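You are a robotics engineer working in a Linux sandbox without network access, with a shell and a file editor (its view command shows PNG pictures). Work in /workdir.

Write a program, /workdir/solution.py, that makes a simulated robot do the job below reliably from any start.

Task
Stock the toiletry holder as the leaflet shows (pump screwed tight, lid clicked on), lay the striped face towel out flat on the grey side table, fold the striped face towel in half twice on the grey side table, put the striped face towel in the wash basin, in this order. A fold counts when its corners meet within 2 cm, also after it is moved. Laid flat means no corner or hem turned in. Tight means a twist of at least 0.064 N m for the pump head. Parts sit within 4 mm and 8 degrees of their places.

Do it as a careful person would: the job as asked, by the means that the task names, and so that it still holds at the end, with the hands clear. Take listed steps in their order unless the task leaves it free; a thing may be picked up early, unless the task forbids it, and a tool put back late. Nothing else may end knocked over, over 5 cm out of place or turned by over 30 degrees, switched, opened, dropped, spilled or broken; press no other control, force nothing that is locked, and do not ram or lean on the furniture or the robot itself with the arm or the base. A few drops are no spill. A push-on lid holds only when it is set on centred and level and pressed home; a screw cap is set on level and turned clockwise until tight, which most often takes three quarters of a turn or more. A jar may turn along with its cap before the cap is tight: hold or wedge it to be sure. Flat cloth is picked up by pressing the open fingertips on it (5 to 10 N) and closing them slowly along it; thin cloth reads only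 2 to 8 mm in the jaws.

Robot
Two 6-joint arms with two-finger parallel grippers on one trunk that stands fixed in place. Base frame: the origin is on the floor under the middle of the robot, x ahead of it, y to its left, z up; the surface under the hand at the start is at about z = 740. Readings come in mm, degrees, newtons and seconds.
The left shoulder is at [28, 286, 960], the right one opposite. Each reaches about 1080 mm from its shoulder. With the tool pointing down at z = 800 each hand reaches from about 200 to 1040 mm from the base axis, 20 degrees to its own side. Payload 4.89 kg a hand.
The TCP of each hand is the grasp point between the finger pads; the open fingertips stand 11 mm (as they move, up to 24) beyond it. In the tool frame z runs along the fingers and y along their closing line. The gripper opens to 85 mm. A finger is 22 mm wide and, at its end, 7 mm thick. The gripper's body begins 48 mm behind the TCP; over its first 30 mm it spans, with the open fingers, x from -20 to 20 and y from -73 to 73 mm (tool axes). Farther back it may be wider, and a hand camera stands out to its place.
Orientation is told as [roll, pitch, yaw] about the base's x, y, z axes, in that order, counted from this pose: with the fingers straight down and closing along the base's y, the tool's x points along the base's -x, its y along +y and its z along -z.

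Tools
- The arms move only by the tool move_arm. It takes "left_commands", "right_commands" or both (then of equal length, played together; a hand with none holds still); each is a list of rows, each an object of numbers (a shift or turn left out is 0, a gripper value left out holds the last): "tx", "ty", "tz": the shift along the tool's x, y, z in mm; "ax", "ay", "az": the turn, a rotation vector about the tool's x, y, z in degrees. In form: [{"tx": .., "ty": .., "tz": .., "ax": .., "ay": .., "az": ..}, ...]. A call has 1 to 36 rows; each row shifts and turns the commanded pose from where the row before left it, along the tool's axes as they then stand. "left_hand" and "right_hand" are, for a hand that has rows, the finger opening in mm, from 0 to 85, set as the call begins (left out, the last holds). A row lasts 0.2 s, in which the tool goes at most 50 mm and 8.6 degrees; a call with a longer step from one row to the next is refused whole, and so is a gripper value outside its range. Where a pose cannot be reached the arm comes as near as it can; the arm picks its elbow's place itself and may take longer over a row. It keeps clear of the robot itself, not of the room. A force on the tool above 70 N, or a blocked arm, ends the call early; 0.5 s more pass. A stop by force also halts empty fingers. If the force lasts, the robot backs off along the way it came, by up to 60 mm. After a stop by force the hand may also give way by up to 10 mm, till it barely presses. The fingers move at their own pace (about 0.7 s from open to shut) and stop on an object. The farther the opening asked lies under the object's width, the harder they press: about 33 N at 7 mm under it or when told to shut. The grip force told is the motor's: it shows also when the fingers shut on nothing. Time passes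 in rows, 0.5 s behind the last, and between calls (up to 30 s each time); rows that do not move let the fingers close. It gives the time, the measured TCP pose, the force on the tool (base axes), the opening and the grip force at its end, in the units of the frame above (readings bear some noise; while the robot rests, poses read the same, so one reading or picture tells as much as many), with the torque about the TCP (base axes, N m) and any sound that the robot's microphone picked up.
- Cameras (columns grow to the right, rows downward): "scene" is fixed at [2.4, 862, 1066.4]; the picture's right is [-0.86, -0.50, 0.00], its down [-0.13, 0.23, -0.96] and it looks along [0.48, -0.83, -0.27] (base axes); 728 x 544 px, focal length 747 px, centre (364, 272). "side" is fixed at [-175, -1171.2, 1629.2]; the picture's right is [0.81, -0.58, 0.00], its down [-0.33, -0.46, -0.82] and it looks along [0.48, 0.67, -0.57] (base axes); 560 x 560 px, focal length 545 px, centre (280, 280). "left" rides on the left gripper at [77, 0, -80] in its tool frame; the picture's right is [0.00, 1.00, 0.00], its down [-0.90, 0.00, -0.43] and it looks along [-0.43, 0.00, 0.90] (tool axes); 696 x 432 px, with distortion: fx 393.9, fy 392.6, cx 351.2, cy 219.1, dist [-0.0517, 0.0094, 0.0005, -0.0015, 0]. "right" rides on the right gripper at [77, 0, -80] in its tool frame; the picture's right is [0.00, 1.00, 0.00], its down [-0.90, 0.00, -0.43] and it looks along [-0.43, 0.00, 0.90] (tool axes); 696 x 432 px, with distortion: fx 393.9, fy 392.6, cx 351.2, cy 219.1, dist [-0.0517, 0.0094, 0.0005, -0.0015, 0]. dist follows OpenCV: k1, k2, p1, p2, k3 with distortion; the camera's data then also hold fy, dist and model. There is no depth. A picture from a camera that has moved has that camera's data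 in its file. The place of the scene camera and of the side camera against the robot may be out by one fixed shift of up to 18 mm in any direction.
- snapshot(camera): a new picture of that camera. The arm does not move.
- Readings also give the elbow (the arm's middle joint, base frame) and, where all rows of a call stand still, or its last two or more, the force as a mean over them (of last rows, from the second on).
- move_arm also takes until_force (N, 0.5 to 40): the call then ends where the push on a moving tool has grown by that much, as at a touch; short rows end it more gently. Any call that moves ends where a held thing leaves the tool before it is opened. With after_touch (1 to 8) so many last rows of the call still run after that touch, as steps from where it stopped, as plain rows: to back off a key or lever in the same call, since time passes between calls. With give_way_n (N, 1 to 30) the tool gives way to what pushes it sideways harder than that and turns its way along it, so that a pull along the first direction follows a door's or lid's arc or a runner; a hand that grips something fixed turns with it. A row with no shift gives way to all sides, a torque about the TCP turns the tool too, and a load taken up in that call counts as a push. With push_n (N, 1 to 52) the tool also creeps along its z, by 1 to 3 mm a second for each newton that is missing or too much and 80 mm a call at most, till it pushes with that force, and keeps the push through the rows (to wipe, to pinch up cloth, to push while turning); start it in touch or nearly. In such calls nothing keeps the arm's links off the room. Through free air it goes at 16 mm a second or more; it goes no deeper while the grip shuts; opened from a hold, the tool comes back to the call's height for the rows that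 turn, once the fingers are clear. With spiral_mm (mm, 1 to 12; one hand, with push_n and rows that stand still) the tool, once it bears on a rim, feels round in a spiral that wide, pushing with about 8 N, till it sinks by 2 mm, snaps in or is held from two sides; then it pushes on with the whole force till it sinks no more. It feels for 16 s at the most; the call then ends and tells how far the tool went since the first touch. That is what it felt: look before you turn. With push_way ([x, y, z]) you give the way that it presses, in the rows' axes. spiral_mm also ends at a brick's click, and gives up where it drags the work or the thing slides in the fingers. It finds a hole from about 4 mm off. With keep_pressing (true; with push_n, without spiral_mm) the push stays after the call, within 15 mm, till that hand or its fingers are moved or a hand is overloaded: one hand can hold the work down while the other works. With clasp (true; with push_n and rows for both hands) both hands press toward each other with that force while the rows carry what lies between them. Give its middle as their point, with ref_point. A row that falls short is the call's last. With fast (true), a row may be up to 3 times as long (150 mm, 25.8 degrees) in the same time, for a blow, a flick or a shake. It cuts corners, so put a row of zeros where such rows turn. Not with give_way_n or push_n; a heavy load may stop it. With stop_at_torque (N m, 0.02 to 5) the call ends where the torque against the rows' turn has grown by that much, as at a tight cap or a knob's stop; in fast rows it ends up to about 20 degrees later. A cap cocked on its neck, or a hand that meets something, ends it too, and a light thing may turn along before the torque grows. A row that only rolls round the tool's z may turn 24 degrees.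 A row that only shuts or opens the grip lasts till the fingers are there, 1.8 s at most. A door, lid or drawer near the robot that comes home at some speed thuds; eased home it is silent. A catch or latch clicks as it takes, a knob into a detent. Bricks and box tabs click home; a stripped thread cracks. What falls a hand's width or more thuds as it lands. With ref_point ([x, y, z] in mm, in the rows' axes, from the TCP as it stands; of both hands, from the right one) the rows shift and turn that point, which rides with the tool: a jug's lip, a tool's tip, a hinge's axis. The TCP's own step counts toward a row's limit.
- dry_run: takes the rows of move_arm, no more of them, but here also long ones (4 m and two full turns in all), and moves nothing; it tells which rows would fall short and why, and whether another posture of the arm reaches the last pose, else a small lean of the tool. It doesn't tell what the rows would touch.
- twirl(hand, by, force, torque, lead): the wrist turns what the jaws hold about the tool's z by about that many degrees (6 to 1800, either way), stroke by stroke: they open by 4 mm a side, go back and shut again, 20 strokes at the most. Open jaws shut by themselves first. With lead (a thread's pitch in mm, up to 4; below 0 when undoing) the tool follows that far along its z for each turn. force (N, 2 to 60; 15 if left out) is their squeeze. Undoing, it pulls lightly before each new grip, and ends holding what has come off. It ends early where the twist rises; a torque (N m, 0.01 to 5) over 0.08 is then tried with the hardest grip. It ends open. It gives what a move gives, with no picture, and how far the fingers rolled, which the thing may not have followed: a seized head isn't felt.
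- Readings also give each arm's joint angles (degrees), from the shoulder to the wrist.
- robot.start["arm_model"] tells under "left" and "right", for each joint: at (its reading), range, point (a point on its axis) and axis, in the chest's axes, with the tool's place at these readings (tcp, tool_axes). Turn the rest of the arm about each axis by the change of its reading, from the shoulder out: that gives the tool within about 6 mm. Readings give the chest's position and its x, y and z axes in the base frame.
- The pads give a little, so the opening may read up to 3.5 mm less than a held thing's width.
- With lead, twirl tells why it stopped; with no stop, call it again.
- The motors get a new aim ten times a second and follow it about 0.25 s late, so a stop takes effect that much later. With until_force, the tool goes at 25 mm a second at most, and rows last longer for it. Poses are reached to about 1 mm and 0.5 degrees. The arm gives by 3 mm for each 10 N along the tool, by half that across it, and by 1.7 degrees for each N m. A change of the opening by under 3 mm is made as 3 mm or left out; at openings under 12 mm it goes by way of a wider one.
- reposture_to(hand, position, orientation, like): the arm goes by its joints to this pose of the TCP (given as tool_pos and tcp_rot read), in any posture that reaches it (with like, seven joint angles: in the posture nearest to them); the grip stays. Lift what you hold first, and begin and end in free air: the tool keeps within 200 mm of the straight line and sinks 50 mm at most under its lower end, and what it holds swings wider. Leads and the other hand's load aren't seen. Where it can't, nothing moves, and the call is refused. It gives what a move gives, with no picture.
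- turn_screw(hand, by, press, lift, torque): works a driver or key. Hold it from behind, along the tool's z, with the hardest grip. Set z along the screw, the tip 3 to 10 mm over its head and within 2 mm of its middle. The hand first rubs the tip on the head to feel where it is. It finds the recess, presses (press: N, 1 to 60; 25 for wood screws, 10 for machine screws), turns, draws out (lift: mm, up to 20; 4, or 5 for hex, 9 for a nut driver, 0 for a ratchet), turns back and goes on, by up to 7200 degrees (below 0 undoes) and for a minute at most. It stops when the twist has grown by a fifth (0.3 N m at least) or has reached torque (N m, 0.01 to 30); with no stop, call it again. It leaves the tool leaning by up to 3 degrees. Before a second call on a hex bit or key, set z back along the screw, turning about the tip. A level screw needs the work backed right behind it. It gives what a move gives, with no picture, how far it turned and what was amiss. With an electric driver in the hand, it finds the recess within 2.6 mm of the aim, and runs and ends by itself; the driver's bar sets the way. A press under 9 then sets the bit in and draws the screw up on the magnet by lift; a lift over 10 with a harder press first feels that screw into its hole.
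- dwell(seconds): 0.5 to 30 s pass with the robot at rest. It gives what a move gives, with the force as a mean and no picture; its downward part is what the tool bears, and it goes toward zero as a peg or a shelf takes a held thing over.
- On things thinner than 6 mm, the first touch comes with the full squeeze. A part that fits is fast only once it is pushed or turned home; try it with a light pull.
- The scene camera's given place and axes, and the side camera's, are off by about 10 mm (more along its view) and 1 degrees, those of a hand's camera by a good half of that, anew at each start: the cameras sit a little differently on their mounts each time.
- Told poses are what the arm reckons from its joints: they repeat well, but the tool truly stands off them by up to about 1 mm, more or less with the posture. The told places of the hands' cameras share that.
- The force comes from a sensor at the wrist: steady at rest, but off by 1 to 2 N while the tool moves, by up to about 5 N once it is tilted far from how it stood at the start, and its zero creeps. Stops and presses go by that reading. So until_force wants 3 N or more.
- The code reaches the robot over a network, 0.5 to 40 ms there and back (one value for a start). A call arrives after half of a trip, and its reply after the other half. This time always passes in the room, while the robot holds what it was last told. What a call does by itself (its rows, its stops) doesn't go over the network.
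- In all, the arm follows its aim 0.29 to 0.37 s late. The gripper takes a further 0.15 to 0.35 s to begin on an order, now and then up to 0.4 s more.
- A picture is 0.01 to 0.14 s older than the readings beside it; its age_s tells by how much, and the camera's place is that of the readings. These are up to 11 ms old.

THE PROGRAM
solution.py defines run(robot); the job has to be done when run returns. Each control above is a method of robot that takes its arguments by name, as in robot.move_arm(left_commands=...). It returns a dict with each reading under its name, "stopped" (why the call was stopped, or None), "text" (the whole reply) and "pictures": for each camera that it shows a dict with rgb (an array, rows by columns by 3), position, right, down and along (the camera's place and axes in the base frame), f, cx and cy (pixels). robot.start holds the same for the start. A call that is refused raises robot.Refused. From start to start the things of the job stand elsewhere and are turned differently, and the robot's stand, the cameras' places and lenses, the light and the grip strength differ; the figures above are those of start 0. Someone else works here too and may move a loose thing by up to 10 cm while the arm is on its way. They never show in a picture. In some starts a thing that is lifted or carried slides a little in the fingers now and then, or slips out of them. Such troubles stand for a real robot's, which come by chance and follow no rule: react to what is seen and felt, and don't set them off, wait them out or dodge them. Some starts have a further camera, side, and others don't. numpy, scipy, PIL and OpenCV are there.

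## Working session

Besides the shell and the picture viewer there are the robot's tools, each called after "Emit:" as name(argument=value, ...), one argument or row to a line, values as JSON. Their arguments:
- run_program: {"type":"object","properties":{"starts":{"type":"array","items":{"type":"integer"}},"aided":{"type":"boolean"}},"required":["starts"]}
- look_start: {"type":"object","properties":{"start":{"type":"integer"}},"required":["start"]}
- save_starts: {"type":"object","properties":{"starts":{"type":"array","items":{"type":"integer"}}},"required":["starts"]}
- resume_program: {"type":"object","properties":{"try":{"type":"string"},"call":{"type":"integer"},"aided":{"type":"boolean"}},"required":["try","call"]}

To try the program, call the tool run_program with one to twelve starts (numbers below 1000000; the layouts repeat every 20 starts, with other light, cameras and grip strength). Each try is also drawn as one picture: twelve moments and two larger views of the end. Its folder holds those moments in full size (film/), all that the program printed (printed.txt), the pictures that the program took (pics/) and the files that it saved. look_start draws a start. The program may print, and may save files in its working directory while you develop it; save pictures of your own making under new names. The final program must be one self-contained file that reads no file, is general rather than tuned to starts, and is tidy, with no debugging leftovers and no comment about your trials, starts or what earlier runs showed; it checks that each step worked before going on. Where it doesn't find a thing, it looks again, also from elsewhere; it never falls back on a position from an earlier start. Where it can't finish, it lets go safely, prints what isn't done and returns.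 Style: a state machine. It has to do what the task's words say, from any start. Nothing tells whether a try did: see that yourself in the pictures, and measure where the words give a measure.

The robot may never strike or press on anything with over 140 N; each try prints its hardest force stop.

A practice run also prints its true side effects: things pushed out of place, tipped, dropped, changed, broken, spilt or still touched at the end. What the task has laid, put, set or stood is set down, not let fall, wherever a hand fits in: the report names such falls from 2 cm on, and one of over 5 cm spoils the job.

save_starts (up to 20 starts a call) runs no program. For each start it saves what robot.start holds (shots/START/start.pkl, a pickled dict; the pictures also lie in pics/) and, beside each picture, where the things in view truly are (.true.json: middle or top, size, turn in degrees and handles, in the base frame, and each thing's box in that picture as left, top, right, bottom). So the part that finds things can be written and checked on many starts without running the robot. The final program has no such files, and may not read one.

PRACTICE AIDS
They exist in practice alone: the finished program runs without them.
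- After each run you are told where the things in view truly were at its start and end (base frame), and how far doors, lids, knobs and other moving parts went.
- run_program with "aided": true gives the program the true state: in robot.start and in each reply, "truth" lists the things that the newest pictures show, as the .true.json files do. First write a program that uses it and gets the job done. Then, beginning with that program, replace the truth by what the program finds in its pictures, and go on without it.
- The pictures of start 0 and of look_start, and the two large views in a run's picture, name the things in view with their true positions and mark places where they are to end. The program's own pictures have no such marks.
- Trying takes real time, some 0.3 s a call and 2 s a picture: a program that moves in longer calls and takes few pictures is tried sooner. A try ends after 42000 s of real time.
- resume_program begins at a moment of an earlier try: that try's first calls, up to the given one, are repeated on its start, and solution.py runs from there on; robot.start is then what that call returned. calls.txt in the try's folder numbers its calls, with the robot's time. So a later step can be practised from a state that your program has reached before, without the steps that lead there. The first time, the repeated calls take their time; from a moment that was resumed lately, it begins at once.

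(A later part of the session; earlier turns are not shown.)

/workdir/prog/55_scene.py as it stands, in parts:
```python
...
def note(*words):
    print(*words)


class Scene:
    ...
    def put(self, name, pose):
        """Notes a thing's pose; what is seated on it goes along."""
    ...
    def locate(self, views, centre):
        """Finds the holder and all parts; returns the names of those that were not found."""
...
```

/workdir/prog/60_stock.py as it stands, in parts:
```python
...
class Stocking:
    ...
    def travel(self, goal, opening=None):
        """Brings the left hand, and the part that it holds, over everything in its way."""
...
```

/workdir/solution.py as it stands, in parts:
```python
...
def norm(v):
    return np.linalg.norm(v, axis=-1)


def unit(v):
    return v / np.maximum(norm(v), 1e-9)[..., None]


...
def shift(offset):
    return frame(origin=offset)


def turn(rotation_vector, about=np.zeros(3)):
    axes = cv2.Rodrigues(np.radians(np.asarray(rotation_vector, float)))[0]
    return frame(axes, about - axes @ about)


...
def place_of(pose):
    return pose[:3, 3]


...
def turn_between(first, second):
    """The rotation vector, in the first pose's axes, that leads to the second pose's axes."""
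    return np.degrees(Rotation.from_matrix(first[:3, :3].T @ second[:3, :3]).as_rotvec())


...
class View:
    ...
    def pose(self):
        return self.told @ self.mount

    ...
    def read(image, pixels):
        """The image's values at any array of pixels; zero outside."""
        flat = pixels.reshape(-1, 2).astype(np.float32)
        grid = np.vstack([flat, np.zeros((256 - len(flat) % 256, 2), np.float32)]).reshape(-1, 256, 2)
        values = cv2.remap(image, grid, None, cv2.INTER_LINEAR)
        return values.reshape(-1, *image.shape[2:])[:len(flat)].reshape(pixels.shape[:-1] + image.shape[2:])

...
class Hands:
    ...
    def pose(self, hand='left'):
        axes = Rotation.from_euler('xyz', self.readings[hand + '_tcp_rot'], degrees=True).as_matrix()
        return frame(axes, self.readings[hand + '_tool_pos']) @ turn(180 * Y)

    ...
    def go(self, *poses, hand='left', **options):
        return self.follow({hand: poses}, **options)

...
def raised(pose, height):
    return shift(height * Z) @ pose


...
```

```bash
cd /workdir; cat prog/40_robot.py prog/50_plan.py
```

```text
# ---------------------------------------------------------------------------------------------
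# The robot
# ---------------------------------------------------------------------------------------------

HANDS = ('left', 'right')
STILL = {'tx': 0.0}


class Setback(Exception):
    """A step did not go as planned."""


class Arm:
    """The kinematics of an arm in its usual posture, with the elbow and the wrist up."""

    def __init__(self, model, chest, tool):
        real = norm(np.array(model['axis'])) > 0.5
        self.rest, self.range = np.array(model['at'])[real], np.array(model['range'])[real]
        self.points = carry(chest, model['point'])[real]
        self.axes = unit(np.array(model['axis'])[real] @ chest[:3, :3].T)
        self.tool = tool

    def forward(self, angles):
        """The tool's pose, and a point on each joint's axis and its direction."""
        pose, points, axes = np.eye(4), [], []
        for point, axis, angle in zip(self.points, self.axes, angles - self.rest):
            points.append(carry(pose, point))
            axes.append(pose[:3, :3] @ axis)
            pose = pose @ turn(axis * angle, point)
        return pose @ self.tool, np.array(points), np.array(axes)

    def solve(self, goal):
        """The joint angles for a pose of the tool, or None if it is out of reach."""
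        angles = self.rest.copy()
        angles[-1] -= heading(self.tool[:3, :3].T @ goal[:3, 0] + self.tool[:3, :3].T @ np.cross(goal[:3, 1], -Z))
        for _ in range(25):
            pose, points, axes = self.forward(angles)
            twist = cv2.Rodrigues(goal[:3, :3] @ pose[:3, :3].T)[0][:, 0]
            miss = np.concatenate([place_of(goal) - place_of(pose), 200 * twist])
            if norm(miss) < 0.5:
                angles[-1] = wrapped(angles[-1])
                return angles if np.all((angles > self.range[:, 0]) & (angles < self.range[:, 1])) else None
            effect = np.vstack([np.cross(axes, place_of(pose) - points).T, 200 * axes.T])
            step = np.degrees(np.linalg.solve(effect.T @ effect + 50 * np.eye(6), effect.T @ miss))
            angles += step * min(1, 25 / np.abs(step).max())
        return None

    def strain(self, pose):
        """A cost that grows toward the limits of the arm; infinite beyond them."""
        angles = self.solve(pose)
        if angles is None:
            return math.inf
        room = np.minimum(angles - self.range[:, 0], self.range[:, 1] - angles)
        elbow, wrist, hand = angles[2:5]
        near_trunk = norm(carry(pose, [(0, 0, -242), (85, 0, -90)])[:, :2]).min() < 260
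        near_shoulder = elbow > 157.5 or elbow > 128 and wrist < 112 - (157.5 - elbow) * 0.8
        if room.min() < 3 or elbow < 12 or not 18 < hand < 162 or near_trunk or near_shoulder:
            return math.inf
        return np.sum(np.maximum(1 - room / 15, 0)) + max(30 - elbow, 0) / 10 + ((hand - 90) / 60) ** 4

    def sweep(self, start, goal, count):
        """Poses along the straight line, turned the way that keeps the wrist within its range."""
        first, last = self.solve(start), self.solve(goal)
        poses = []
        for part in np.linspace(0, 1, count + 1)[1:-1]:
            if first is None or last is None:
                axes = (start @ turn(part * turn_between(start, goal)))[:3, :3]
            else:
                axes = self.forward(first + part * (last - first))[0][:3, :3]
            poses.append(frame(axes, place_of(start) + part * (place_of(goal) - place_of(start))))
        return poses + [goal]


class Hands:
    """Moves the hands through poses, and keeps the last readings."""

    def __init__(self, robot):
        self.robot, self.readings = robot, dict(robot.start)
        chest = frame(np.transpose(robot.start['chest axes']), robot.start['chest position'])
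        self.arms = {hand: Arm(robot.start['arm_model'][hand], chest, self.pose(hand)) for hand in HANDS}
        self.mounts = dict.fromkeys(HANDS)
        self.sounds = ''

    def pose(self, hand='left'):
        axes = Rotation.from_euler('xyz', self.readings[hand + '_tcp_rot'], degrees=True).as_matrix()
        return frame(axes, self.readings[hand + '_tool_pos']) @ turn(180 * Y)

    def width(self, hand='left'):
        return self.readings[hand + '_grip_width']

    def force(self, hand='left'):
        return np.array(self.readings[hand + '_ft_force'], float)

    def moment(self, hand='left'):
        return np.array(self.readings[hand + '_moment'], float)

    def wrist(self, hand='left'):
        return self.readings[hand + '_joint angles'][-1]

    def send(self, rows, **options):
        """Plays each hand's rows; returns why they were stopped, or None."""
        for first in range(0, len(next(iter(rows.values()))), 36):
            commands = {hand + '_commands': steps[first:first + 36] for hand, steps in rows.items()}
            reply = self.robot.move_arm(**commands, **options)
            self.readings.update(reply)
            self.sounds += str(reply.get('heard', ''))
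            if self.readings['stopped']:
                break
        return self.readings['stopped']

    def follow(self, ways, step=45.0, twist=8.0, rest=0, **options):
        """Takes each hand through its poses, in rows of at most `step` mm and `twist` degrees."""
        now, rows = {hand: self.pose(hand) for hand in ways}, {hand: [] for hand in ways}
        for goals in zip(*ways.values()):
            legs = {hand: (place_of(goal) - place_of(now[hand]), turn_between(now[hand], goal))
                    for hand, goal in zip(ways, goals)}
            count = math.ceil(max(max(norm(way) / step, norm(spin) / twist, 1) for way, spin in legs.values()))
            for hand, (way, spin) in legs.items():
                for _ in range(count):
                    move = now[hand][:3, :3].T @ way / count
                    rows[hand].append(dict(zip(('tx', 'ty', 'tz', 'ax', 'ay', 'az'), map(float, (*move, *spin / count)))))
                    now[hand] = now[hand] @ shift(move) @ turn(spin / count)
        return self.send({hand: steps + [STILL] * rest for hand, steps in rows.items()}, **options)

    def go(self, *poses, hand='left', **options):
        return self.follow({hand: poses}, **options)

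    def grip(self, opening, hand='left'):
        self.send({hand: [STILL]}, **{hand + '_hand': float(np.clip(opening, 0, 85))})
        return self.width(hand)

    def arrived(self, pose, hand='left'):
        now = self.pose(hand)
        return norm(place_of(now) - place_of(pose)) < 5 and norm(turn_between(now, pose)) < 3

    def snapshot(self, hand='left'):
        picture = self.robot.snapshot(camera=hand)['pictures'][hand]
        return View(picture, self.pose(hand), self.width(hand), self.mounts[hand])


def viewpoint(target, distance, yaw, pitch):
    """The tool's pose from which its camera sees the target a little above the picture's middle."""
    axes = tool_pose((0, 0, 0), yaw, pitch)[:3, :3]
    return frame(axes, target - axes @ (vec(77, 0, -80) + distance * vec(-0.29, 0, 0.957)))


# ---------------------------------------------------------------------------------------------
# Planning how to take a part and where to bring it
# ---------------------------------------------------------------------------------------------

# In the leaflet's order: what a part sits on, where it is set on, how far it has gone in by then,
# the turns that look alike, and how much farther it goes when it is fastened.
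Seat = collections.namedtuple('Seat', 'parent offset depth turns travel')
ANY_TURN = range(0, 360, 15)
SEATS = {
    'bottle': Seat('holder', vec(-80, 0, 8.5), 27, range(0, 360, 90), 0),
    'pump': Seat('bottle', vec(0, 0, 75.5), 7, ANY_TURN, 6.5),
    'dish': Seat('holder', vec(-5, 0, 8.5), 6, (0, 180), 0),
    'soap': Seat('dish', vec(0, 0, 12), 6, (0, 180), 0),
    'beaker': Seat('holder', vec(74, 0, 8.5), 22, ANY_TURN, 0),
    'lid': Seat('beaker', vec(0, 0, 63), 7, ANY_TURN, 1),
}

# Where a part may be held: the height on its axis, its width there, the hand's yaws and pitches about
# that point, and how far the fingertips go past it.
Hold = collections.namedtuple('Hold', 'height width yaws pitches bites')
SLIGHT = (0, 10, -10, 20, -20, 30, -30)
STEEP = (0, 15, -15, 30, -30, 45, -45, 55, -55, 65, -65)
ACROSS = (90, -90, 75, -75, 105, -105)
HOLDS = {
    'bottle': [Hold(56, 40, range(0, 360, 90), STEEP, (12,))],
    'pump': [Hold(10, 29, ANY_TURN, STEEP, (7, 4))],
    'dish': [Hold(13, 80, (0, 180), SLIGHT, (5, 3)), Hold(13, 52, (90, 270), SLIGHT, (5, 3))],
    'soap': [Hold(13, 68, (0, 180), SLIGHT, (5, 3)), Hold(13, 42, (90, 270), SLIGHT, (5, 3))],
    'beaker': [Hold(56, 47, ANY_TURN, STEEP, (12,))],
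    'lid': [Hold(6, 55, ANY_TURN, SLIGHT, (4, 2))],
}

# More holds, which will do for moving a part to a handier place.
SHIFTING_HOLDS = {
    'bottle': [Hold(38, 40, range(0, 360, 90), ACROSS, (8,))],
    'pump': [Hold(9, 29, ANY_TURN, ACROSS, (7, 4)), Hold(-18, 6, ANY_TURN, ACROSS, (7,))],
    'dish': [Hold(13, 52, (90, 270), (40, -40, 50, -50), (3,))],
    'soap': [Hold(13, width, (yaw, yaw + 180), (40, -40, 50, -50), (3,)) for width, yaw in ((68, 0), (42, 90))],
    'beaker': [Hold(35, 47, ANY_TURN, ACROSS, (8,))],
    'lid': [Hold(8, 55, ANY_TURN, (30, -30, 40, -40), (-1,))],
}

# `tool` is the tool's pose in the part's frame.
Grasp = collections.namedtuple('Grasp', 'cost tool width opening')

BACK_OFF = 55.0
STARTING_TURN = 30.0  # the pump is turned so far on to its thread before it is let go


@functools.lru_cache(maxsize=None)
def hand_points(opening):
    """Points all over the hand, close together on the fingers."""
    points = []
    for x, y, z, hx, hy, hz, corner, _, _ in hand_shape(opening).prisms:
        step = 5 if z + hz > -12 else 14
        outline = ring(hx, hy, corner, step)[0]
        points += [outline + (x, y, level) for level in np.linspace(z - hz, z + hz, 2 + int(hz / step))]
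    return np.vstack(points)


def crowding(bodies, poses, opening):
    """A cost that grows as the hand comes near the bodies; infinite where it touches one."""
    gaps = np.min([bodies.gaps(carry(pose, hand_points(round(opening)))) for pose in poses], 0)
    return math.inf if gaps.min() < 1 else np.sum(np.maximum(1 - gaps / 10, 0) ** 2) * 3


def backed(tool, distance):
    return tool @ shift(-distance * Z)


def raised(pose, height):
    return shift(height * Z) @ pose


def lean(tool):
    return angle_between(tool[:3, 2], -Z)


def pose_cost(arm, bodies, tool, width, opening):
    """How awkward it is to bring the open hand to a pose and to close it there."""
    cost = 0.0
    for more in (lambda: crowding(bodies, [tool], width) / 2,
                 lambda: crowding(bodies, [backed(tool, d) for d in (0, 20, BACK_OFF)], opening) / 2,
                 lambda: max(arm.strain(pose) for pose in (tool, backed(tool, BACK_OFF), raised(tool, BACK_OFF)))):
        cost += more() if cost < math.inf else 0
    return cost


def grasps_on(name, pose, holds):
    """All the ways to hold a part in which the hand touches it with its pads alone."""
    shape, upward = SHAPES[name], pose[2, :3]
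    for hold in holds:
        phase = heading(upward) if hold.yaws is ANY_TURN and upward[2] < 0.99 else 0
        for yaw, pitch, bite in itertools.product(hold.yaws, hold.pitches, hold.bites):
            tool = tool_pose(hold.height * Z, phase + yaw, pitch) @ shift((bite - finger_reach(hold.width)) * Z)
            if lean(pose @ tool) > 65 or shape.distance(carry(tool, hand_points(hold.width + 2))).min() < 0.2:
                continue
            yield Grasp((hold.bites[0] - bite) * 0.15 + (pitch / 60) ** 2, tool, hold.width, min(hold.width + 20, 85))


def seat_poses(name, parent):
    return [parent @ shift(SEATS[name].offset) @ turn(angle * Z) for angle in SEATS[name].turns]


def picks_of(arm, bodies, name, pose, holds, shunned=()):
    """The grasps that can be made on a part where it lies, each with its least and its whole cost."""
    def least(grasp):
        tool = pose @ grasp.tool
        return grasp.cost + (lean(tool) / 35) ** 2 + sum(2 for other in shunned if norm(turn_between(other, tool)) < 20)

    for grasp in sorted(grasps_on(name, pose, holds), key=least):
        more, opening = min((pose_cost(arm, bodies, pose @ grasp.tool, grasp.width, opening) + 0.04 * (grasp.opening - opening), opening)
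                            for opening in {grasp.opening, min(grasp.width + 10, 85)})
        if more < math.inf:
            yield least(grasp), grasp._replace(cost=least(grasp) + more, opening=opening)


def plan_move(arm, bodies, pose, picks, goals, twist=0.0):
    """The cost, the grasp and the goal of the easiest move that ends with a clockwise twist."""
    best = (math.inf, None, None)
    for least, grasp in picks:
        if least > best[0] - 0.15:
            break
        wrist = arm.solve(pose @ grasp.tool)[-1]
        for goal in goals:
            cost = grasp.cost + (lean(goal @ grasp.tool) / 35) ** 2
            if cost > best[0] - 0.1 or lean(goal @ grasp.tool) > 70:
                continue
            tools = [goal @ turn(-angle * Z) @ grasp.tool for angle in sorted({0, twist})]
            cost += max(pose_cost(arm, bodies, tool, grasp.width, min(grasp.width + 10, 85)) for tool in tools)
            if cost < best[0]:
                wrists = [arm.solve(tool)[-1] for tool in tools]
                cost += abs(wrists[0] - wrist) / 600
                if cost < best[0] and np.ptp(wrists) < 180:
                    best = (cost, grasp, goal)
    return best


def handy_places(bodies, name, pose, board):
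    """Poses in which the part could rest on the board, well clear of everything else; the best first."""
    shape = SHAPES[name]
    lying = angle_between(pose[:3, 2], Z) > 60
    resting = (frame(pose[:3, :3]) if lying else turn(heading(pose[:3, 0]) * Z)) @ shift(-shape.middle)
    resting = raised(resting, -carry(resting, shape.shell(0, 400))[:, 2].min())
    spots = [carry(board, (x, y, 0)) for x in range(-120, 121, 20) for y in range(-80, 81, 20)]
    circle = ring(1, 1, 1, 0.4)[0]
    rooms = [sum(bodies.gaps(spot + radius * circle + 14 * Z).min() > 4 for radius in range(5, 90, 5))
             - 30 * (bodies.gaps(spot + np.vstack([radius * circle for radius in (5, 20, 35)]) + 14 * Z).min() < 4)
             + min(spot[0] - 440, 0) / 15 for spot in spots]
    chosen = []
    for k in np.argsort(rooms)[::-1]:
        if len(chosen) < 3 and all(norm(spots[k] - spot) > 45 for spot in chosen):
            chosen.append(spots[k])
    outward = -heading(resting[:3, 2]) if lying else 0
    places = [shift(spot) @ turn((outward + yaw) * Z) @ resting
              for spot in chosen for yaw in (90, -90, 45, -45, 0, 135, -135, 180)]
    return [place for place in places if bodies.gaps(carry(raised(place, 6), shape.shell(0, 400))).min() > 3]
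```

```bash
cd /workdir; cat prog/55_scene.py; cat dev_tail.py x.py build.sh
```

```text
# ---------------------------------------------------------------------------------------------
# What is known about the table
# ---------------------------------------------------------------------------------------------

# How far a thing is expected to have turned about, and shifted along, the base's axes.
SLIDING = (0.03, 0.03, 5, 8, 8, 0.03)
SETTLING = (4, 4, 4, 3, 3, 5)
ANYHOW = (10, 10, 10, 10, 10, 10)


def note(*words):
    print(*words)


class Scene:
    def __init__(self):
        self.table = self.board = self.leaflet = None
        self.heaps = []
        self.poses = {}
        self.seated = {}  # each seated part's pose in its parent's frame

    def things(self, *without):
        return [(SHAPES[name], pose) for name, pose in self.poses.items() if name not in without]

    def bodies(self, *without):
        return Bodies(surroundings(self.table, self.board, self.leaflet, self.heaps) + self.things(*without))

    def put(self, name, pose):
        """Notes a thing's pose; what is seated on it goes along."""
        self.poses[name] = pose
        if name in self.seated:
            self.seated[name] = inverse(self.poses[SEATS[name].parent]) @ pose
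        for child, seat in list(self.seated.items()):
            if SEATS[child].parent == name:
                self.put(child, pose @ seat)

    @staticmethod
    def agreement(name, pose, views, others):
        """The share of the thing's surface in sight that has its colour."""
        points = carry(pose, SHAPES[name].shell(-0.7, 200))
        seen, right = 0, 0
        for view in views:
            pixels = view.project(points)
            free = View.read(view.clear, pixels) > 0
            if others:
                free &= ~Bodies(others).hide(points, view.eye)
            seen += free.sum()
            right += View.read(colour_mask(view, COLOURS[name]).astype(np.uint8), pixels)[free].sum()
        return right / max(seen, 1)

    def track(self, name, views, guesses, give):
        """Refines a thing's pose from guesses; says whether the pictures bear it out."""
        others = self.things(name)
        pose, share = None, OUT_OF_SIGHT
        for spans, guess in itertools.product(((4, 2, 2), (12, 6, 3, 2)), guesses):
            if share < 1.5 * LEAST_SHARE[name]:
                pose, share = max((pose, share), fit(SHAPES[name], guess, views, others, spans, give), key=share_of)
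        colour = self.agreement(name, pose, views, others) if share > 0 else 0.0
        note('  track', name, round(share, 2), round(colour, 2), name in self.poses and share > 0 and (place_of(pose) - place_of(self.poses[name])).round(1))
        if share < LEAST_SHARE[name] or colour < 0.4:
            return False
        self.put(name, pose)
        return True

    def confirm(self, name, view, held=()):
        """Checks from close by that a thing is where it was, and splits a small difference."""
        before, others = self.poses[name], self.things(name) + list(held)
        pose, share = fit(SHAPES[name], before, [view], others, (12, 6, 4), SLIDING)
        if share == OUT_OF_SIGHT:
            return True
        way = place_of(pose) - place_of(before)
        colour = self.agreement(name, before, [view], others)
        note('  confirm', name, round(share, 2), round(colour, 2), way.round(1), turn_between(before, pose).round(1))
        if share < 0.35:
            return colour > 0.5
        self.put(name, shift(way / 2) @ before @ turn(turn_between(before, pose) / 2))
        return norm(way) < 3 and colour > 0.2

    def locate(self, views, centre):
        """Finds the holder and all parts; returns the names of those that were not found."""
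        missing = []
        for name in ('holder', *SEATS):
            if name not in self.poses or not self.track(name, views, [self.poses[name]], ANYHOW):
                if name != 'holder' or self.search([name], views, centre):
                    missing.append(name)
        for name in missing:
            self.poses.pop(name, None)
            self.seated.pop(name, None)
        return self.search(missing, views, centre)

    def search(self, missing, views, centre):
        """Seeks things in their seats and near a place; returns the names of those that were not found."""
        finder, lost = Finder(views, centre, 260) if missing else None, set(missing)
        for name in (name for name in COLOURS if name in missing):
            riders = [child for child in self.seated if name == 'holder']
            pose, share = finder.find(name, self.things(name, *riders))
            note('  find', name, round(share, 2))
            if share > LEAST_SHARE[name]:
                self.put(name, pose)
                lost.remove(name)
        for name, seat in SEATS.items():
            if name in lost and seat.parent in self.poses:
                seats = [raised(pose, -seat.travel / 2) for pose in seat_poses(name, self.poses[seat.parent])]
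                if self.track(name, views, seats[::2] if name == 'pump' else seats[:1], SETTLING):
                    lost.remove(name)
            self.judge(name)
        return [name for name in missing if name in lost]

    def misfit(self, name):
        """How far a part is from its seat: across and along the seat's axis in mm, and in degrees."""
        seats = seat_poses(name, self.poses[SEATS[name].parent])
        offset = carry(inverse(seats[0]), place_of(self.poses[name]))
        if SEATS[name].turns is ANY_TURN:
            angle = angle_between(seats[0][:3, 2], self.poses[name][:3, 2])
        else:
            angle = min(norm(turn_between(seat, self.poses[name])) for seat in seats)
        return norm(offset[:2]), offset[2], angle

    def judge(self, name):
        """Notes whether a part sits in its seat, and says so."""
        seat = SEATS[name]
        self.seated.pop(name, None)
        if name in self.poses and seat.parent in self.poses:
            across, along, angle = self.misfit(name)
            if across < 20: note('  misfit', name, np.round([across, along, angle], 1))
            if across < 3.5 and -3.5 - seat.travel < along < 3 and angle < 6.5:
                self.seated[name] = inverse(self.poses[seat.parent]) @ self.poses[name]
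        return name in self.seated

import json as _json, time as _time, pickle as _pickle, os as _os, traceback as _tb
np.set_printoptions(suppress=True,precision=2,linewidth=200)
class Rec:
    def __init__(s, robot):
        s._r = robot; s.start = robot.start; s.Refused = robot.Refused; s.n = 0
        s.f = open('log.jsonl', 'w'); s._w('start', {}, robot.start, 0)
    def _w(s, name, k, r, dt):
        d = {a: b for a, b in r.items() if a not in ('pictures',)}
        d['cams'] = {c: {a: np.asarray(b).tolist() for a, b in p.items() if a != 'rgb'} for c, p in r.get('pictures', {}).items()}
        s.f.write(_json.dumps(dict(n=s.n, name=name, args=k, dt=dt, reply=d), default=lambda o: np.asarray(o).tolist()) + '\n'); s.f.flush()
    def __getattr__(s, name):
        def f(**k):
            t = _time.time(); s.n += 1
            r = getattr(s._r, name)(**k); s._w(name, k, r, _time.time() - t); return r
        return f
_log=open('notes.txt','w')
def note(*w):
    print(*w,file=_log,flush=True)
def _plain(o):
    if isinstance(o,Grasp): return ('Grasp',tuple(o))
    return o
def save_state(job,state,robot):
    d={k:_plain(v) for k,v in vars(job).items() if k not in('hands','scene','arm')}
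    _pickle.dump(dict(state=state,job=d,scene=vars(job.scene),readings={k:v for k,v in job.hands.readings.items() if k!='pictures'},mounts=job.hands.mounts,start={k:v for k,v in job._start.items() if k!='pictures'}),open(f'state_{robot.n:03d}_{state}.pkl','wb'))
def load_state(cls,robot,path):
    d=_pickle.load(open(path,'rb'));now=robot.start;robot.start=d['start'];job=cls(robot)
    for k,v in d['job'].items(): setattr(job,k,Grasp(*v[1]) if isinstance(v,tuple) and v and isinstance(v[0],str) and v[0]=='Grasp' else v)
    vars(job.scene).update(d['scene']);job.hands.readings.update(d['readings']);job.hands.mounts=d['mounts'];job._start=d['start']
    return job,d['state']
def loop(job,robot,state,until=('map_towel',),most=4):
    setbacks=0
    while state not in until:
        save_state(job,state,robot);note('==',state,job.part,robot.n,job.hands.readings['time'])
        try: state=getattr(job,state)()
        except Setback as e:
            print(state,e);note('!!',e);setbacks+=1
            if setbacks>=most:break
            state='recover'
    save_state(job,state,robot)
def run(robot):
    robot=Rec(robot);job=Stocking(robot);job._start={k:v for k,v in robot.start.items() if k!='pictures'}
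    loop(job,robot,'map_table')
#!/bin/bash
# build.sh [extra files] -> solution.py ; lib.py is always the plain concatenation of prog/
cd /workdir; cat prog/*.py > lib.py; cat prog/*.py "$@" > solution.py
```

```bash
cd /workdir; cat prog/60_stock.py
```

```text
# ---------------------------------------------------------------------------------------------
# The job, as a state machine: each state does one step and returns the next state
# ---------------------------------------------------------------------------------------------

PARKED = {'left': tool_pose((450, 380, 1080)), 'right': tool_pose((420, -520, 1100))}
ROUND_VIEWS = ((-90, 10), (0, -10), (0, 45), (90, 10))
TIGHT = 0.11  # N m, well over what the task asks


class Stocking:
    """The states that stock the holder, all with the left hand."""

    def __init__(self, robot):
        self.hands, self.scene = Hands(robot), Scene()
        self.arm = self.hands.arms['left']
        self.centre = None  # of the place where the parts are
        self.part = self.grasp = self.goal = self.origin = None
        self.holding = self.direct = False
        self.shunned = []
        self.fastened = set()

    def move(self, *poses, **options):
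        """A move that nothing should stop."""
        stopped = self.hands.go(*poses, **options)
        if stopped:
            raise Setback(f'the hand was stopped: {stopped}')

    def fly(self, goal, hand='left'):
        """Moves an empty hand between two poses high above the things."""
        way = self.hands.arms[hand].sweep(self.hands.pose(hand), goal, 4)
        self.move(*way, hand=hand, step=130, twist=24, rest=2, fast=True, **{hand + '_hand': 85.0})

    def travel(self, goal, opening=None):
        """Brings the left hand, and the part that it holds, over everything in its way."""
        start, bodies = self.hands.pose(), self.scene.bodies(self.holding and self.part)
        points = hand_points(round(max(self.hands.width(), opening or 0) / 5) * 5)
        if self.holding:
            points = np.vstack([points, carry(inverse(self.grasp.tool), SHAPES[self.part].shell(0, 200))])
        wanted = min(15, *(bodies.gaps(carry(pose, points)).min() - 2 for pose in (start, goal)))
        count = 2 + int(max(norm(place_of(goal) - place_of(start)) / 25, norm(turn_between(start, goal)) / 12))
        for level in [0, *(max(start[2, 3], goal[2, 3]) + np.arange(0, 200, 25))]:
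            first, last = (raised(pose, max(level - pose[2, 3], 0)) for pose in (start, goal))
            way = self.arm.sweep(first, last, count)
            if all(bodies.gaps(carry(pose, points)).min() > wanted for pose in way):
                break
        way = [first] * int(first[2, 3] > start[2, 3] + 1) + way[1:-1:2] + [last] + [goal] * int(last[2, 3] > goal[2, 3] + 1)
        pace = {} if self.holding else {'step': 90, 'twist': 22, 'fast': True}
        if opening is not None:
            pace['left_hand'] = float(opening)
        self.move(*way, rest=2, **pace)
        if not self.hands.arrived(goal):
            raise Setback('the hand fell short of its goal')

    def rise(self, hand='left', height=960.0):
        pose = self.hands.pose(hand)
        if pose[2, 3] < height - 5:
            self.hands.go(raised(pose, height - pose[2, 3]), hand=hand)

    def look_round(self, centre, distance=370, stances=ROUND_VIEWS, hand='left'):
        views = []
        for yaw, pitch in stances[::-1] if self.hands.wrist(hand) > 0 else stances:
            poses = (viewpoint(centre, distance, yaw * part, pitch * part + 25 * (1 - part)) for part in (1, 0.6, 0.3, 0))
            pose = next((pose for pose in poses if self.hands.arms[hand].strain(pose) < math.inf), None)
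            if pose is not None:
                self.fly(pose, hand)
                views.append(self.hands.snapshot(hand))
        return views

    def map_table(self):
        scene = self.scene
        self.fly(raised(self.hands.pose('right'), 40), 'right')
        self.fly(PARKED['right'], 'right')
        views = self.look_round(vec(540, -20, TABLE_TOP), 520, [(0, 25)])
        views += self.look_round(vec(470, 300, TABLE_TOP), 520, [(0, 25)])
        table, _ = find_table(views)
        self.centre = carry(table, (-150, 345, 15))
        views += self.look_round(self.centre)
        self.hands.mounts['left'], count = calibrate(views)
        for view in views:
            view.mount = self.hands.mounts['left']
        scene.table, _ = find_table(views)
        scene.leaflet, _ = find_leaflet(views, scene.table)
        heaps = [(find_heap(views, scene.table, colour), height) for colour, height in ((GREEN, 112), (YELLOW, 70))]
        scene.heaps = [(*heap, height) for heap, height in heaps if heap]
        missing = scene.locate(views[1:], self.centre)
        found = find_board(views[1:], scene.table, scene.things())
        if found is None:
            raise Setback('the board was not found')
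        scene.board, scene.poses['stand'] = found
        note('mapped', count, missing)
        return 'survey' if missing else self.choose_step()

    def survey(self):
        """Looks at all the parts; for any that is not to be seen, looks from other places too."""
        self.rise()
        missing = self.scene.locate(self.look_round(self.centre), self.centre)
        for offset in ((0, -170, 0), (130, 0, 0), (-90, 60, 0)):
            if missing:
                missing = self.scene.search(missing, self.look_round(self.centre + offset, 330), self.centre + offset)
        if missing:
            raise Setback('not found: ' + ', '.join(missing))
        self.fastened &= set(self.scene.seated)
        return self.choose_step()

    def choose_step(self):
        """The state for the leaflet's first step that is not done."""
        for name in SEATS:
            self.part = name
            if name not in self.scene.seated:
                return 'take'
            if SEATS[name].travel and name not in self.fastened:
                return 'screw' if name == 'pump' else 'press'
        return 'map_towel'

    def plan_shift(self, name, useful):
        """Plans to move a part to a handy place on the board; says whether there is a way."""
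        bodies, pose = self.scene.bodies(name), self.scene.poses[name]
        picks = picks_of(self.arm, bodies, name, pose, HOLDS[name] + SHIFTING_HOLDS[name], self.shunned)
        picks = list(itertools.islice(picks, 40))
        for place in handy_places(bodies, name, pose, self.scene.board) if picks else ():
            cost, grasp, goal = plan_move(self.arm, bodies, pose, picks, [place])
            if grasp and useful(place):
                self.part, self.grasp, self.goal = name, grasp, goal
                note('shift', name, round(cost, 1), grasp.width, place_of(place), round(heading(place[:3, 2])))
                return True
        return False

    def plan(self):
        """Plans to bring the part to its seat; else to a handier place; else to clear its neighbour away."""
        scene, name = self.scene, self.part
        bodies, pose = scene.bodies(name), scene.poses[name]
        seats = seat_poses(name, scene.poses[SEATS[name].parent])

        def to_seat(start):
            picks = picks_of(self.arm, bodies, name, start, HOLDS[name], self.shunned)
            return plan_move(self.arm, bodies, start, picks, seats, STARTING_TURN * (name == 'pump'))

        cost, self.grasp, self.goal = to_seat(pose)
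        self.direct = not (cost > 10 and self.plan_shift(name, lambda place: to_seat(place)[0] < min(cost - 1.5, 10)))
        if self.grasp is None:
            self.direct = False
            in_the_way = (other for other in SEATS if other != name and other not in scene.seated and
                          any(picks_of(self.arm, scene.bodies(name, other), name, pose, HOLDS[name] + SHIFTING_HOLDS[name])))
            if not any(self.plan_shift(other, lambda place: norm(place_of(place) - place_of(pose)) > 110)
                       for other in in_the_way):
                raise Setback(f'there is no way to take the {name}')
        note('plan', self.part, round(cost, 1), self.direct, self.grasp.width, self.grasp.opening, round(lean(pose @ self.grasp.tool)), round(lean(self.goal @ self.grasp.tool)))

    def take(self):
        """Looks at the part from close by, closes the fingers on it and lifts it."""
        self.plan()
        hands, scene, name, grasp = self.hands, self.scene, self.part, self.grasp
        before = scene.poses[name]
        self.shunned.append(before @ grasp.tool)
        self.travel(backed(before @ grasp.tool, BACK_OFF), grasp.opening)
        if not scene.confirm(name, hands.snapshot()):
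            self.shunned.pop()
            raise Setback(f'the {name} is not where it was')
        tool = scene.poses[name] @ grasp.tool
        self.move(backed(tool, 30))
        if hands.go(tool, step=5, until_force=6) and norm(place_of(hands.pose()) - place_of(tool)) > 2.5:
            raise Setback(f'the fingers met something on the way to the {name}')
        width = hands.grip(grasp.width - 8)
        note('  grip', width, hands.readings['left_grip_force'], hands.force(), carry(inverse(tool), place_of(hands.pose())))
        if not -4.5 < width - grasp.width < 3:
            raise Setback(f'the fingers did not close on the {name} as planned')
        self.origin, self.holding = hands.pose(), True
        self.grasp = grasp._replace(tool=inverse(scene.poses.pop(name)) @ self.origin)
        self.move(raised(self.origin, BACK_OFF), step=20, rest=1)
        return 'bring' if self.direct else 'put_aside'

    def held_pose(self):
        return self.hands.pose() @ inverse(self.grasp.tool)

    def check_hold(self, view):
        """Sees whether the part has slid down or tipped in the fingers."""
        shape, tool, expected = SHAPES[self.part], view.tool, self.held_pose()
        others, across = self.scene.things(), tool[:3, 1]
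        level = unit(np.cross(across, -Z))
        axes = np.column_stack([level, across, np.cross(level, across)])
        _, share = fit(shape, expected, [view], others, (10,), (0.03, 0.03, 0.3, 0.1, 0.2, 0.1), axes)
        note('  hold', round(share, 2), self.hands.width())
        if share == OUT_OF_SIGHT or share > 0.55:
            return
        guesses = [shift(slide * axes[:, 2]) @ turn(tip * across, place_of(tool)) @ expected
                   for slide in (0, 4, 8, 14) for tip in (0, -12, 12)]
        pose, best = max((fit(shape, guess, [view], others, (14, 10), (0.03, 8, 0.3, 0.1, 0.2, 5), axes)
                          for guess in guesses), key=share_of)
        note('    moved?', round(best, 2), (axes.T @ expected[:3, :3] @ turn_between(expected, pose)).round(1), (axes.T @ (place_of(pose) - place_of(expected))).round(1))
        if best > share + 0.2:
            self.grasp = self.grasp._replace(tool=inverse(pose) @ tool)

    def bring(self):
        """Carries the part over its seat, and makes sure of both."""
        hands, scene, name = self.hands, self.scene, self.part
        seat = SEATS[name]
        seated = inverse(scene.poses[seat.parent]) @ self.goal

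        def over(height):
            return scene.poses[seat.parent] @ seated @ shift(height * Z) @ self.grasp.tool

        clear = seat.depth - SHAPES[name].low[2] + 18
        self.travel(over(clear))
        view = hands.snapshot()
        self.check_hold(view)
        if not scene.confirm('bottle' if name == 'pump' else 'holder', view, [(SHAPES[name], self.held_pose())]):
            raise Setback('the holder is not where it was')
        if hands.go(over(clear), over(seat.depth + 5), step=5, until_force=5):
            raise Setback(f'the {name} met something above its seat')
        self.goal = scene.poses[seat.parent] @ seated
        return 'seat'

    def height_over_goal(self):
        return carry(inverse(self.goal), place_of(self.held_pose()))[2]

    def push(self, force, rows=3, **options):
        """Pushes the held part along its seat's axis."""
        way = self.hands.pose()[:3, :3].T @ -self.goal[:3, 2]
        return self.hands.send({'left': [STILL] * rows}, push_n=force, push_way=way.tolist(), **options)

    def seat(self):
        """Lowers the part into its seat, feeling round for it if the part stops on the rim."""
        hands, name = self.hands, self.part
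        margin = max(3, SEATS[name].depth / 3)
        touched = hands.go(self.goal @ shift(-9 * Z) @ self.grasp.tool, step=2, until_force=4)
        note('  seat', bool(touched), round(self.height_over_goal(), 1), hands.force())
        if not touched:
            raise Setback(f'the {name} found no seat')
        if self.height_over_goal() > margin:
            self.push(8, spiral_mm=5)
            note('  spiral', round(self.height_over_goal(), 1), carry(inverse(self.goal), place_of(self.held_pose())), hands.force(), hands.readings['text'][:200])
            if self.height_over_goal() > margin + 1.5:
                raise Setback(f'the {name} does not go into its seat')
        if name == 'pump':
            pump = self.held_pose() @ shift(-1.5 * Z)
            hands.go(*(pump @ turn(-STARTING_TURN * part * Z) @ self.grasp.tool for part in np.linspace(0, 1, 6)))
            note('  started', hands.force(), hands.moment(), hands.readings['stopped'])
        self.release()
        self.shunned = []
        return 'survey'

    def release(self):
        if self.holding:
            self.scene.poses[self.part], self.holding = self.held_pose(), False
        self.hands.grip(self.grasp.width + 10)
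        self.move(backed(self.hands.pose(), BACK_OFF), step=20)

    def set_down(self, tool):
        """Lowers the held part from above the tool's pose until it rests, and lets it go."""
        self.move(raised(tool, 16), step=15)
        self.hands.go(raised(tool, -12), step=2.5, until_force=3.5)
        self.release()

    def put_aside(self):
        self.travel(raised(self.goal @ self.grasp.tool, 40))
        self.check_hold(self.hands.snapshot())
        self.set_down(self.goal @ self.grasp.tool)
        self.shunned = []
        return 'survey'

    def grip_collar(self, tool):
        self.move(*self.arm.sweep(self.hands.pose(), tool, 4), twist=22, fast=True, rest=1)
        if not 25 < self.hands.grip(21) < 32:
            raise Setback('the fingers did not close on the collar of the pump')

    def screw(self):
        """Turns the pump from above by half turns, so that its nozzle stays between the fingers."""
        hands, scene = self.hands, self.scene
        bottle, pump = scene.poses['bottle'], scene.poses['pump']
        axis = frame(scene.poses['holder'][:3, :3], carry(bottle, (0, 0, 77 + finger_reach(29))))
        nozzle = heading(axis[:3, :3].T @ pump[:3, 1])
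        start = max((axis @ tool_pose((0, 0, 0), nozzle + half) for half in (0, 180)),
                    key=lambda tool: -abs(self.arm.solve(tool)[-1] - 75))
        self.travel(backed(start, BACK_OFF), 52)
        if not scene.confirm('holder', hands.snapshot()):
            raise Setback('the holder is not where it was')
        if hands.go(start, step=5, until_force=6):
            raise Setback('the fingers met something on the way to the pump')
        turned = 0.0
        while turned < 1500:
            self.grip_collar(start)
            zero, wrist = hands.moment()[2], hands.wrist()
            pace = 10.0 if turned < 500 else 4.0
            while wrist - hands.wrist() < 175:
                rows = [{'az': pace}] * math.ceil((180 - wrist + hands.wrist()) / pace - 0.4)
                if hands.send({'left': rows}, push_n=5, stop_at_torque=0.08) is None:
                    break
                twists = []
                while len(twists) < 2 or twists[-1] > 0.04 and len(twists) < 10:
                    hands.send({'left': [{'az': 3.0}]})
                    twists.append(hands.moment()[2] - zero)
                    note('    step', hands.wrist(), round(twists[-1], 2))
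                    if sum(twists[-2:]) > 2 * TIGHT:
                        return self.end_screwing(turned + wrist - hands.wrist())
            turned += wrist - hands.wrist()
            note('  stroke', round(turned), carry(inverse(start), place_of(hands.pose())), hands.force(), hands.moment())
            hands.grip(52)
        raise Setback('the pump does not get tight')

    def end_screwing(self, turned):
        hands, scene = self.hands, self.scene
        note('  tight', round(turned), hands.moment())
        hands.grip(52)
        self.move(backed(hands.pose(), BACK_OFF), step=20)
        sunk = frame(scene.poses['bottle'][:3, :3], carry(scene.poses['bottle'], SEATS['pump'].offset - SEATS['pump'].travel * Z))
        roll = heading(sunk[:3, :3].T @ scene.poses['pump'][:3, 0]) - turned
        scene.put('pump', sunk @ turn(roll * Z))
        self.fastened.add('pump')
        return 'survey'

    def press(self):
        """Presses the lid home with the fingertips on both sides of its spout."""
        hands, scene = self.hands, self.scene
        self.goal = lid = scene.poses['lid']
        bodies = scene.bodies('lid', 'beaker')
        tools = [lid @ tool_pose((0, 0, 10.8 + finger_reach(26)), yaw) for yaw in ANY_TURN]
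        tool = min(tools, key=lambda tool: pose_cost(self.arm, bodies, tool, 26, 26))
        self.travel(backed(tool, 45), 26)
        if not scene.confirm('lid', hands.snapshot()):
            raise Setback('the lid is not where it was')
        self.move(backed(tool, 12))
        hands.sounds = ''
        if not hands.go(backed(tool, -6), step=3, until_force=4):
            raise Setback('the fingers did not find the lid')
        for force in (12, 22, 35, 50):
            if not hands.sounds:
                self.push(force, 4)
                note('  press', force, hands.force(), carry(inverse(tool), place_of(hands.pose())), hands.sounds)
        self.move(backed(tool, 45), step=15)
        self.fastened.add('lid')
        return 'survey'

    def recover(self):
        """After a setback: puts back what the hand still holds, and draws the hand away."""
        hands = self.hands
        if self.holding and hands.width() > self.grasp.width - 4.5:
            self.travel(raised(self.origin, 45)) if hands.go(raised(hands.pose(), 60), step=20) is None else None
            self.set_down(self.origin)
        elif hands.pose()[2, 3] < 950:
            self.holding = False
            hands.grip(hands.width() + 12)
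            hands.go(backed(hands.pose(), 45), step=15)
        self.holding = False
        return 'survey' if self.scene.board is not None else 'map_table'
```

```bash
cd /workdir; python - <<'EOF'
p='prog/55_scene.py';s=open(p).read()
old=s[s.index("        self.put(name, shift(way / 2) @ before @ turn(turn_between(before, pose) / 2))"):s.index("    def locate(")]
new='''        if norm(way) < 2.5:
            self.put(name, shift(way / 2) @ before @ turn(turn_between(before, pose) / 2))
        return norm(np.cross(way, unit(place_of(before) - view.eye))) < 3.5 and colour > 0.2

'''
s=s.replace(old,new);open(p,'w').write(s)
p='prog/60_stock.py';s=open(p).read()
s=s.replace('''            self.travel(raised(self.origin, 45)) if hands.go(raised(hands.pose(), 60), step=20) is None else None
''','''            hands.go(raised(hands.pose(), 60), step=20)
            self.travel(raised(self.origin, 45))
''')
open(p,'w').write(s)
p='x.py';s=open(p).read()
s=s.replace("most=4","most=6")
s=s.replace("""            state='recover'
""","""            state='recover'
        except Exception as e:
            note(_tb.format_exc());print(state,repr(e));break
""")
open(p,'w').write(s)
EOF
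./build.sh dev_tail.py x.py; python -c "import ast;ast.parse(open('solution.py').read())"; cat lg.py dv.py; grep -l heard runs/013_start6/log.jsonl; python - <<'EOF'
import json
for l in open('/workdir/runs/013_start6/log.jsonl'):
    d=json.loads(l)
    if 'heard' in l: print({k:v for k,v in d['reply'].items() if 'heard' in k or 'sound' in k}, list(d['reply'].keys())); break
EOF
```

```text
import json,sys,re
# lg.py run a b : brief log of calls a..b
L=[json.loads(l) for l in open(f'/workdir/runs/{sys.argv[1]}/log.jsonl')]
for d in L[int(sys.argv[2]):int(sys.argv[3])+1]:
    r=d['reply'];a={k:(len(v) if k.endswith('commands') else v) for k,v in d['args'].items() if k!='push_way'}
    if d['name']=='snapshot':
        print(d['n'],'snap',[(t['name'][-6:],t['centre'],t.get('tilt')) for t in r.get('truth',[]) if any(k in t['name'] for k in sys.argv[4:])]);continue
    h='right' if 'right_commands' in a and 'left_commands' not in a else 'left'
    extra=[l for l in r['text'].split('\n') if not re.match(r'(time|left_|right_|chest|left joints|right joints|truth)',l)]
    print(d['n'],str(a).replace("'",'').replace('_commands',''),r[h+'_tool_pos'],r[h+'_ft_force'],r[h+'_grip_width'],' '.join(extra)[:170])
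from lib import *
import lib,devlib,json,time
np.set_printoptions(suppress=True,precision=2,linewidth=200)
def rpy_pose(r,h):
    return frame(Rotation.from_euler('xyz',r[h+'_tcp_rot'],degrees=True).as_matrix()@np.diag([-1.,1,-1]),r[h+'_tool_pos'])
def views_of(run,cam='left'):
    D=[d for d in devlib.load(run) if d['cam']==cam]
    T={}
    for d in D:
        for k,t in d['truth'].items(): T.setdefault(k,t)
    return [View(d['pic'],rpy_pose(d['reading'],cam),d['reading'][cam+'_grip_width']) for d in D],T
def draw(view,placed,scale=2,box=None,colour=(0,0,255)):
    im=cv2.resize(view.rgb[:,:,::-1],None,fx=scale,fy=scale,interpolation=cv2.INTER_CUBIC)
    B=Bodies(placed)
    for s,p in placed:
        pts=carry(p,s.outline(carry(inverse(p),view.eye))[0]);uv=view.project(pts)
        ok=(View.read(view.clear,uv)>0)&~B.hide(pts,view.eye)
        for u in (uv[ok]+.5)*scale-.5: cv2.circle(im,tuple(int(a) for a in (u*16).round()),12,colour,-1,cv2.LINE_AA,4)
    if box is not None:
        c=(view.project(np.array(box[0],float))*scale).astype(int);h=box[1]
        im=cv2.copyMakeBorder(im,3*h,3*h,3*h,3*h,0);c=np.clip(c,-h,None)+3*h;im=im[c[1]-h:c[1]+h,c[0]-h:c[0]+h]
        if im.shape[:2]!=(2*h,2*h): im=np.zeros((2*h,2*h,3),np.uint8)
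    return im
def grid(ims,cols):
    ims=list(ims)
    while len(ims)%cols: ims.append(ims[0]*0)
    return np.vstack([np.hstack(ims[i:i+cols]) for i in range(0,len(ims),cols)])
NAMES=dict(holder='toiletry holder',bottle='body wash bottle',pump='pump head',dish='soap dish',soap='guest soap',beaker='sipping beaker',lid='spout lid',stand='pump stand')
import pickle,glob
def state(run,n):
    f=sorted(glob.glob(f'/workdir/runs/{run}/state_*.pkl'));f=[x for x in f if int(x.split('state_')[1][:3])<=n][-1]
    d=pickle.load(open(f,'rb'))
    g=d['job'].get('grasp')
    if g: d['job']['grasp']=Grasp(*g[1])
    return d
def view_at(run,n,cam='left'):
    """first snapshot at or after call n"""
    D=[d for d in devlib.load(run) if d['cam']==cam and d['n']>=n][0];s=state(run,D['n'])
    v=View(D['pic'],rpy_pose(D['reading'],cam),D['reading'][cam+'_grip_width'],s['mounts'][cam]);v.truth=D['truth'];v.n=D['n']
    return v,s
runs/013_start6/log.jsonl
{'heard': 'snap'} ['stopped', 'text', 'time', 'left_tool_pos', 'left_tcp_rot', 'left_ft_force', 'left_mean force', 'left_moment', 'left_grip_width', 'left_grip_force', 'left_joint angles', 'left_elbow', 'right_tool_pos', 'right_tcp_rot', 'right_ft_force', 'right_mean force', 'right_moment', 'right_grip_width', 'right_grip_force', 'right_joint angles', 'right_elbow', "left joints allow a turn about the tool's z of", 'chest position', 'chest axes', 'heard', 'truth', 'cams']
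```

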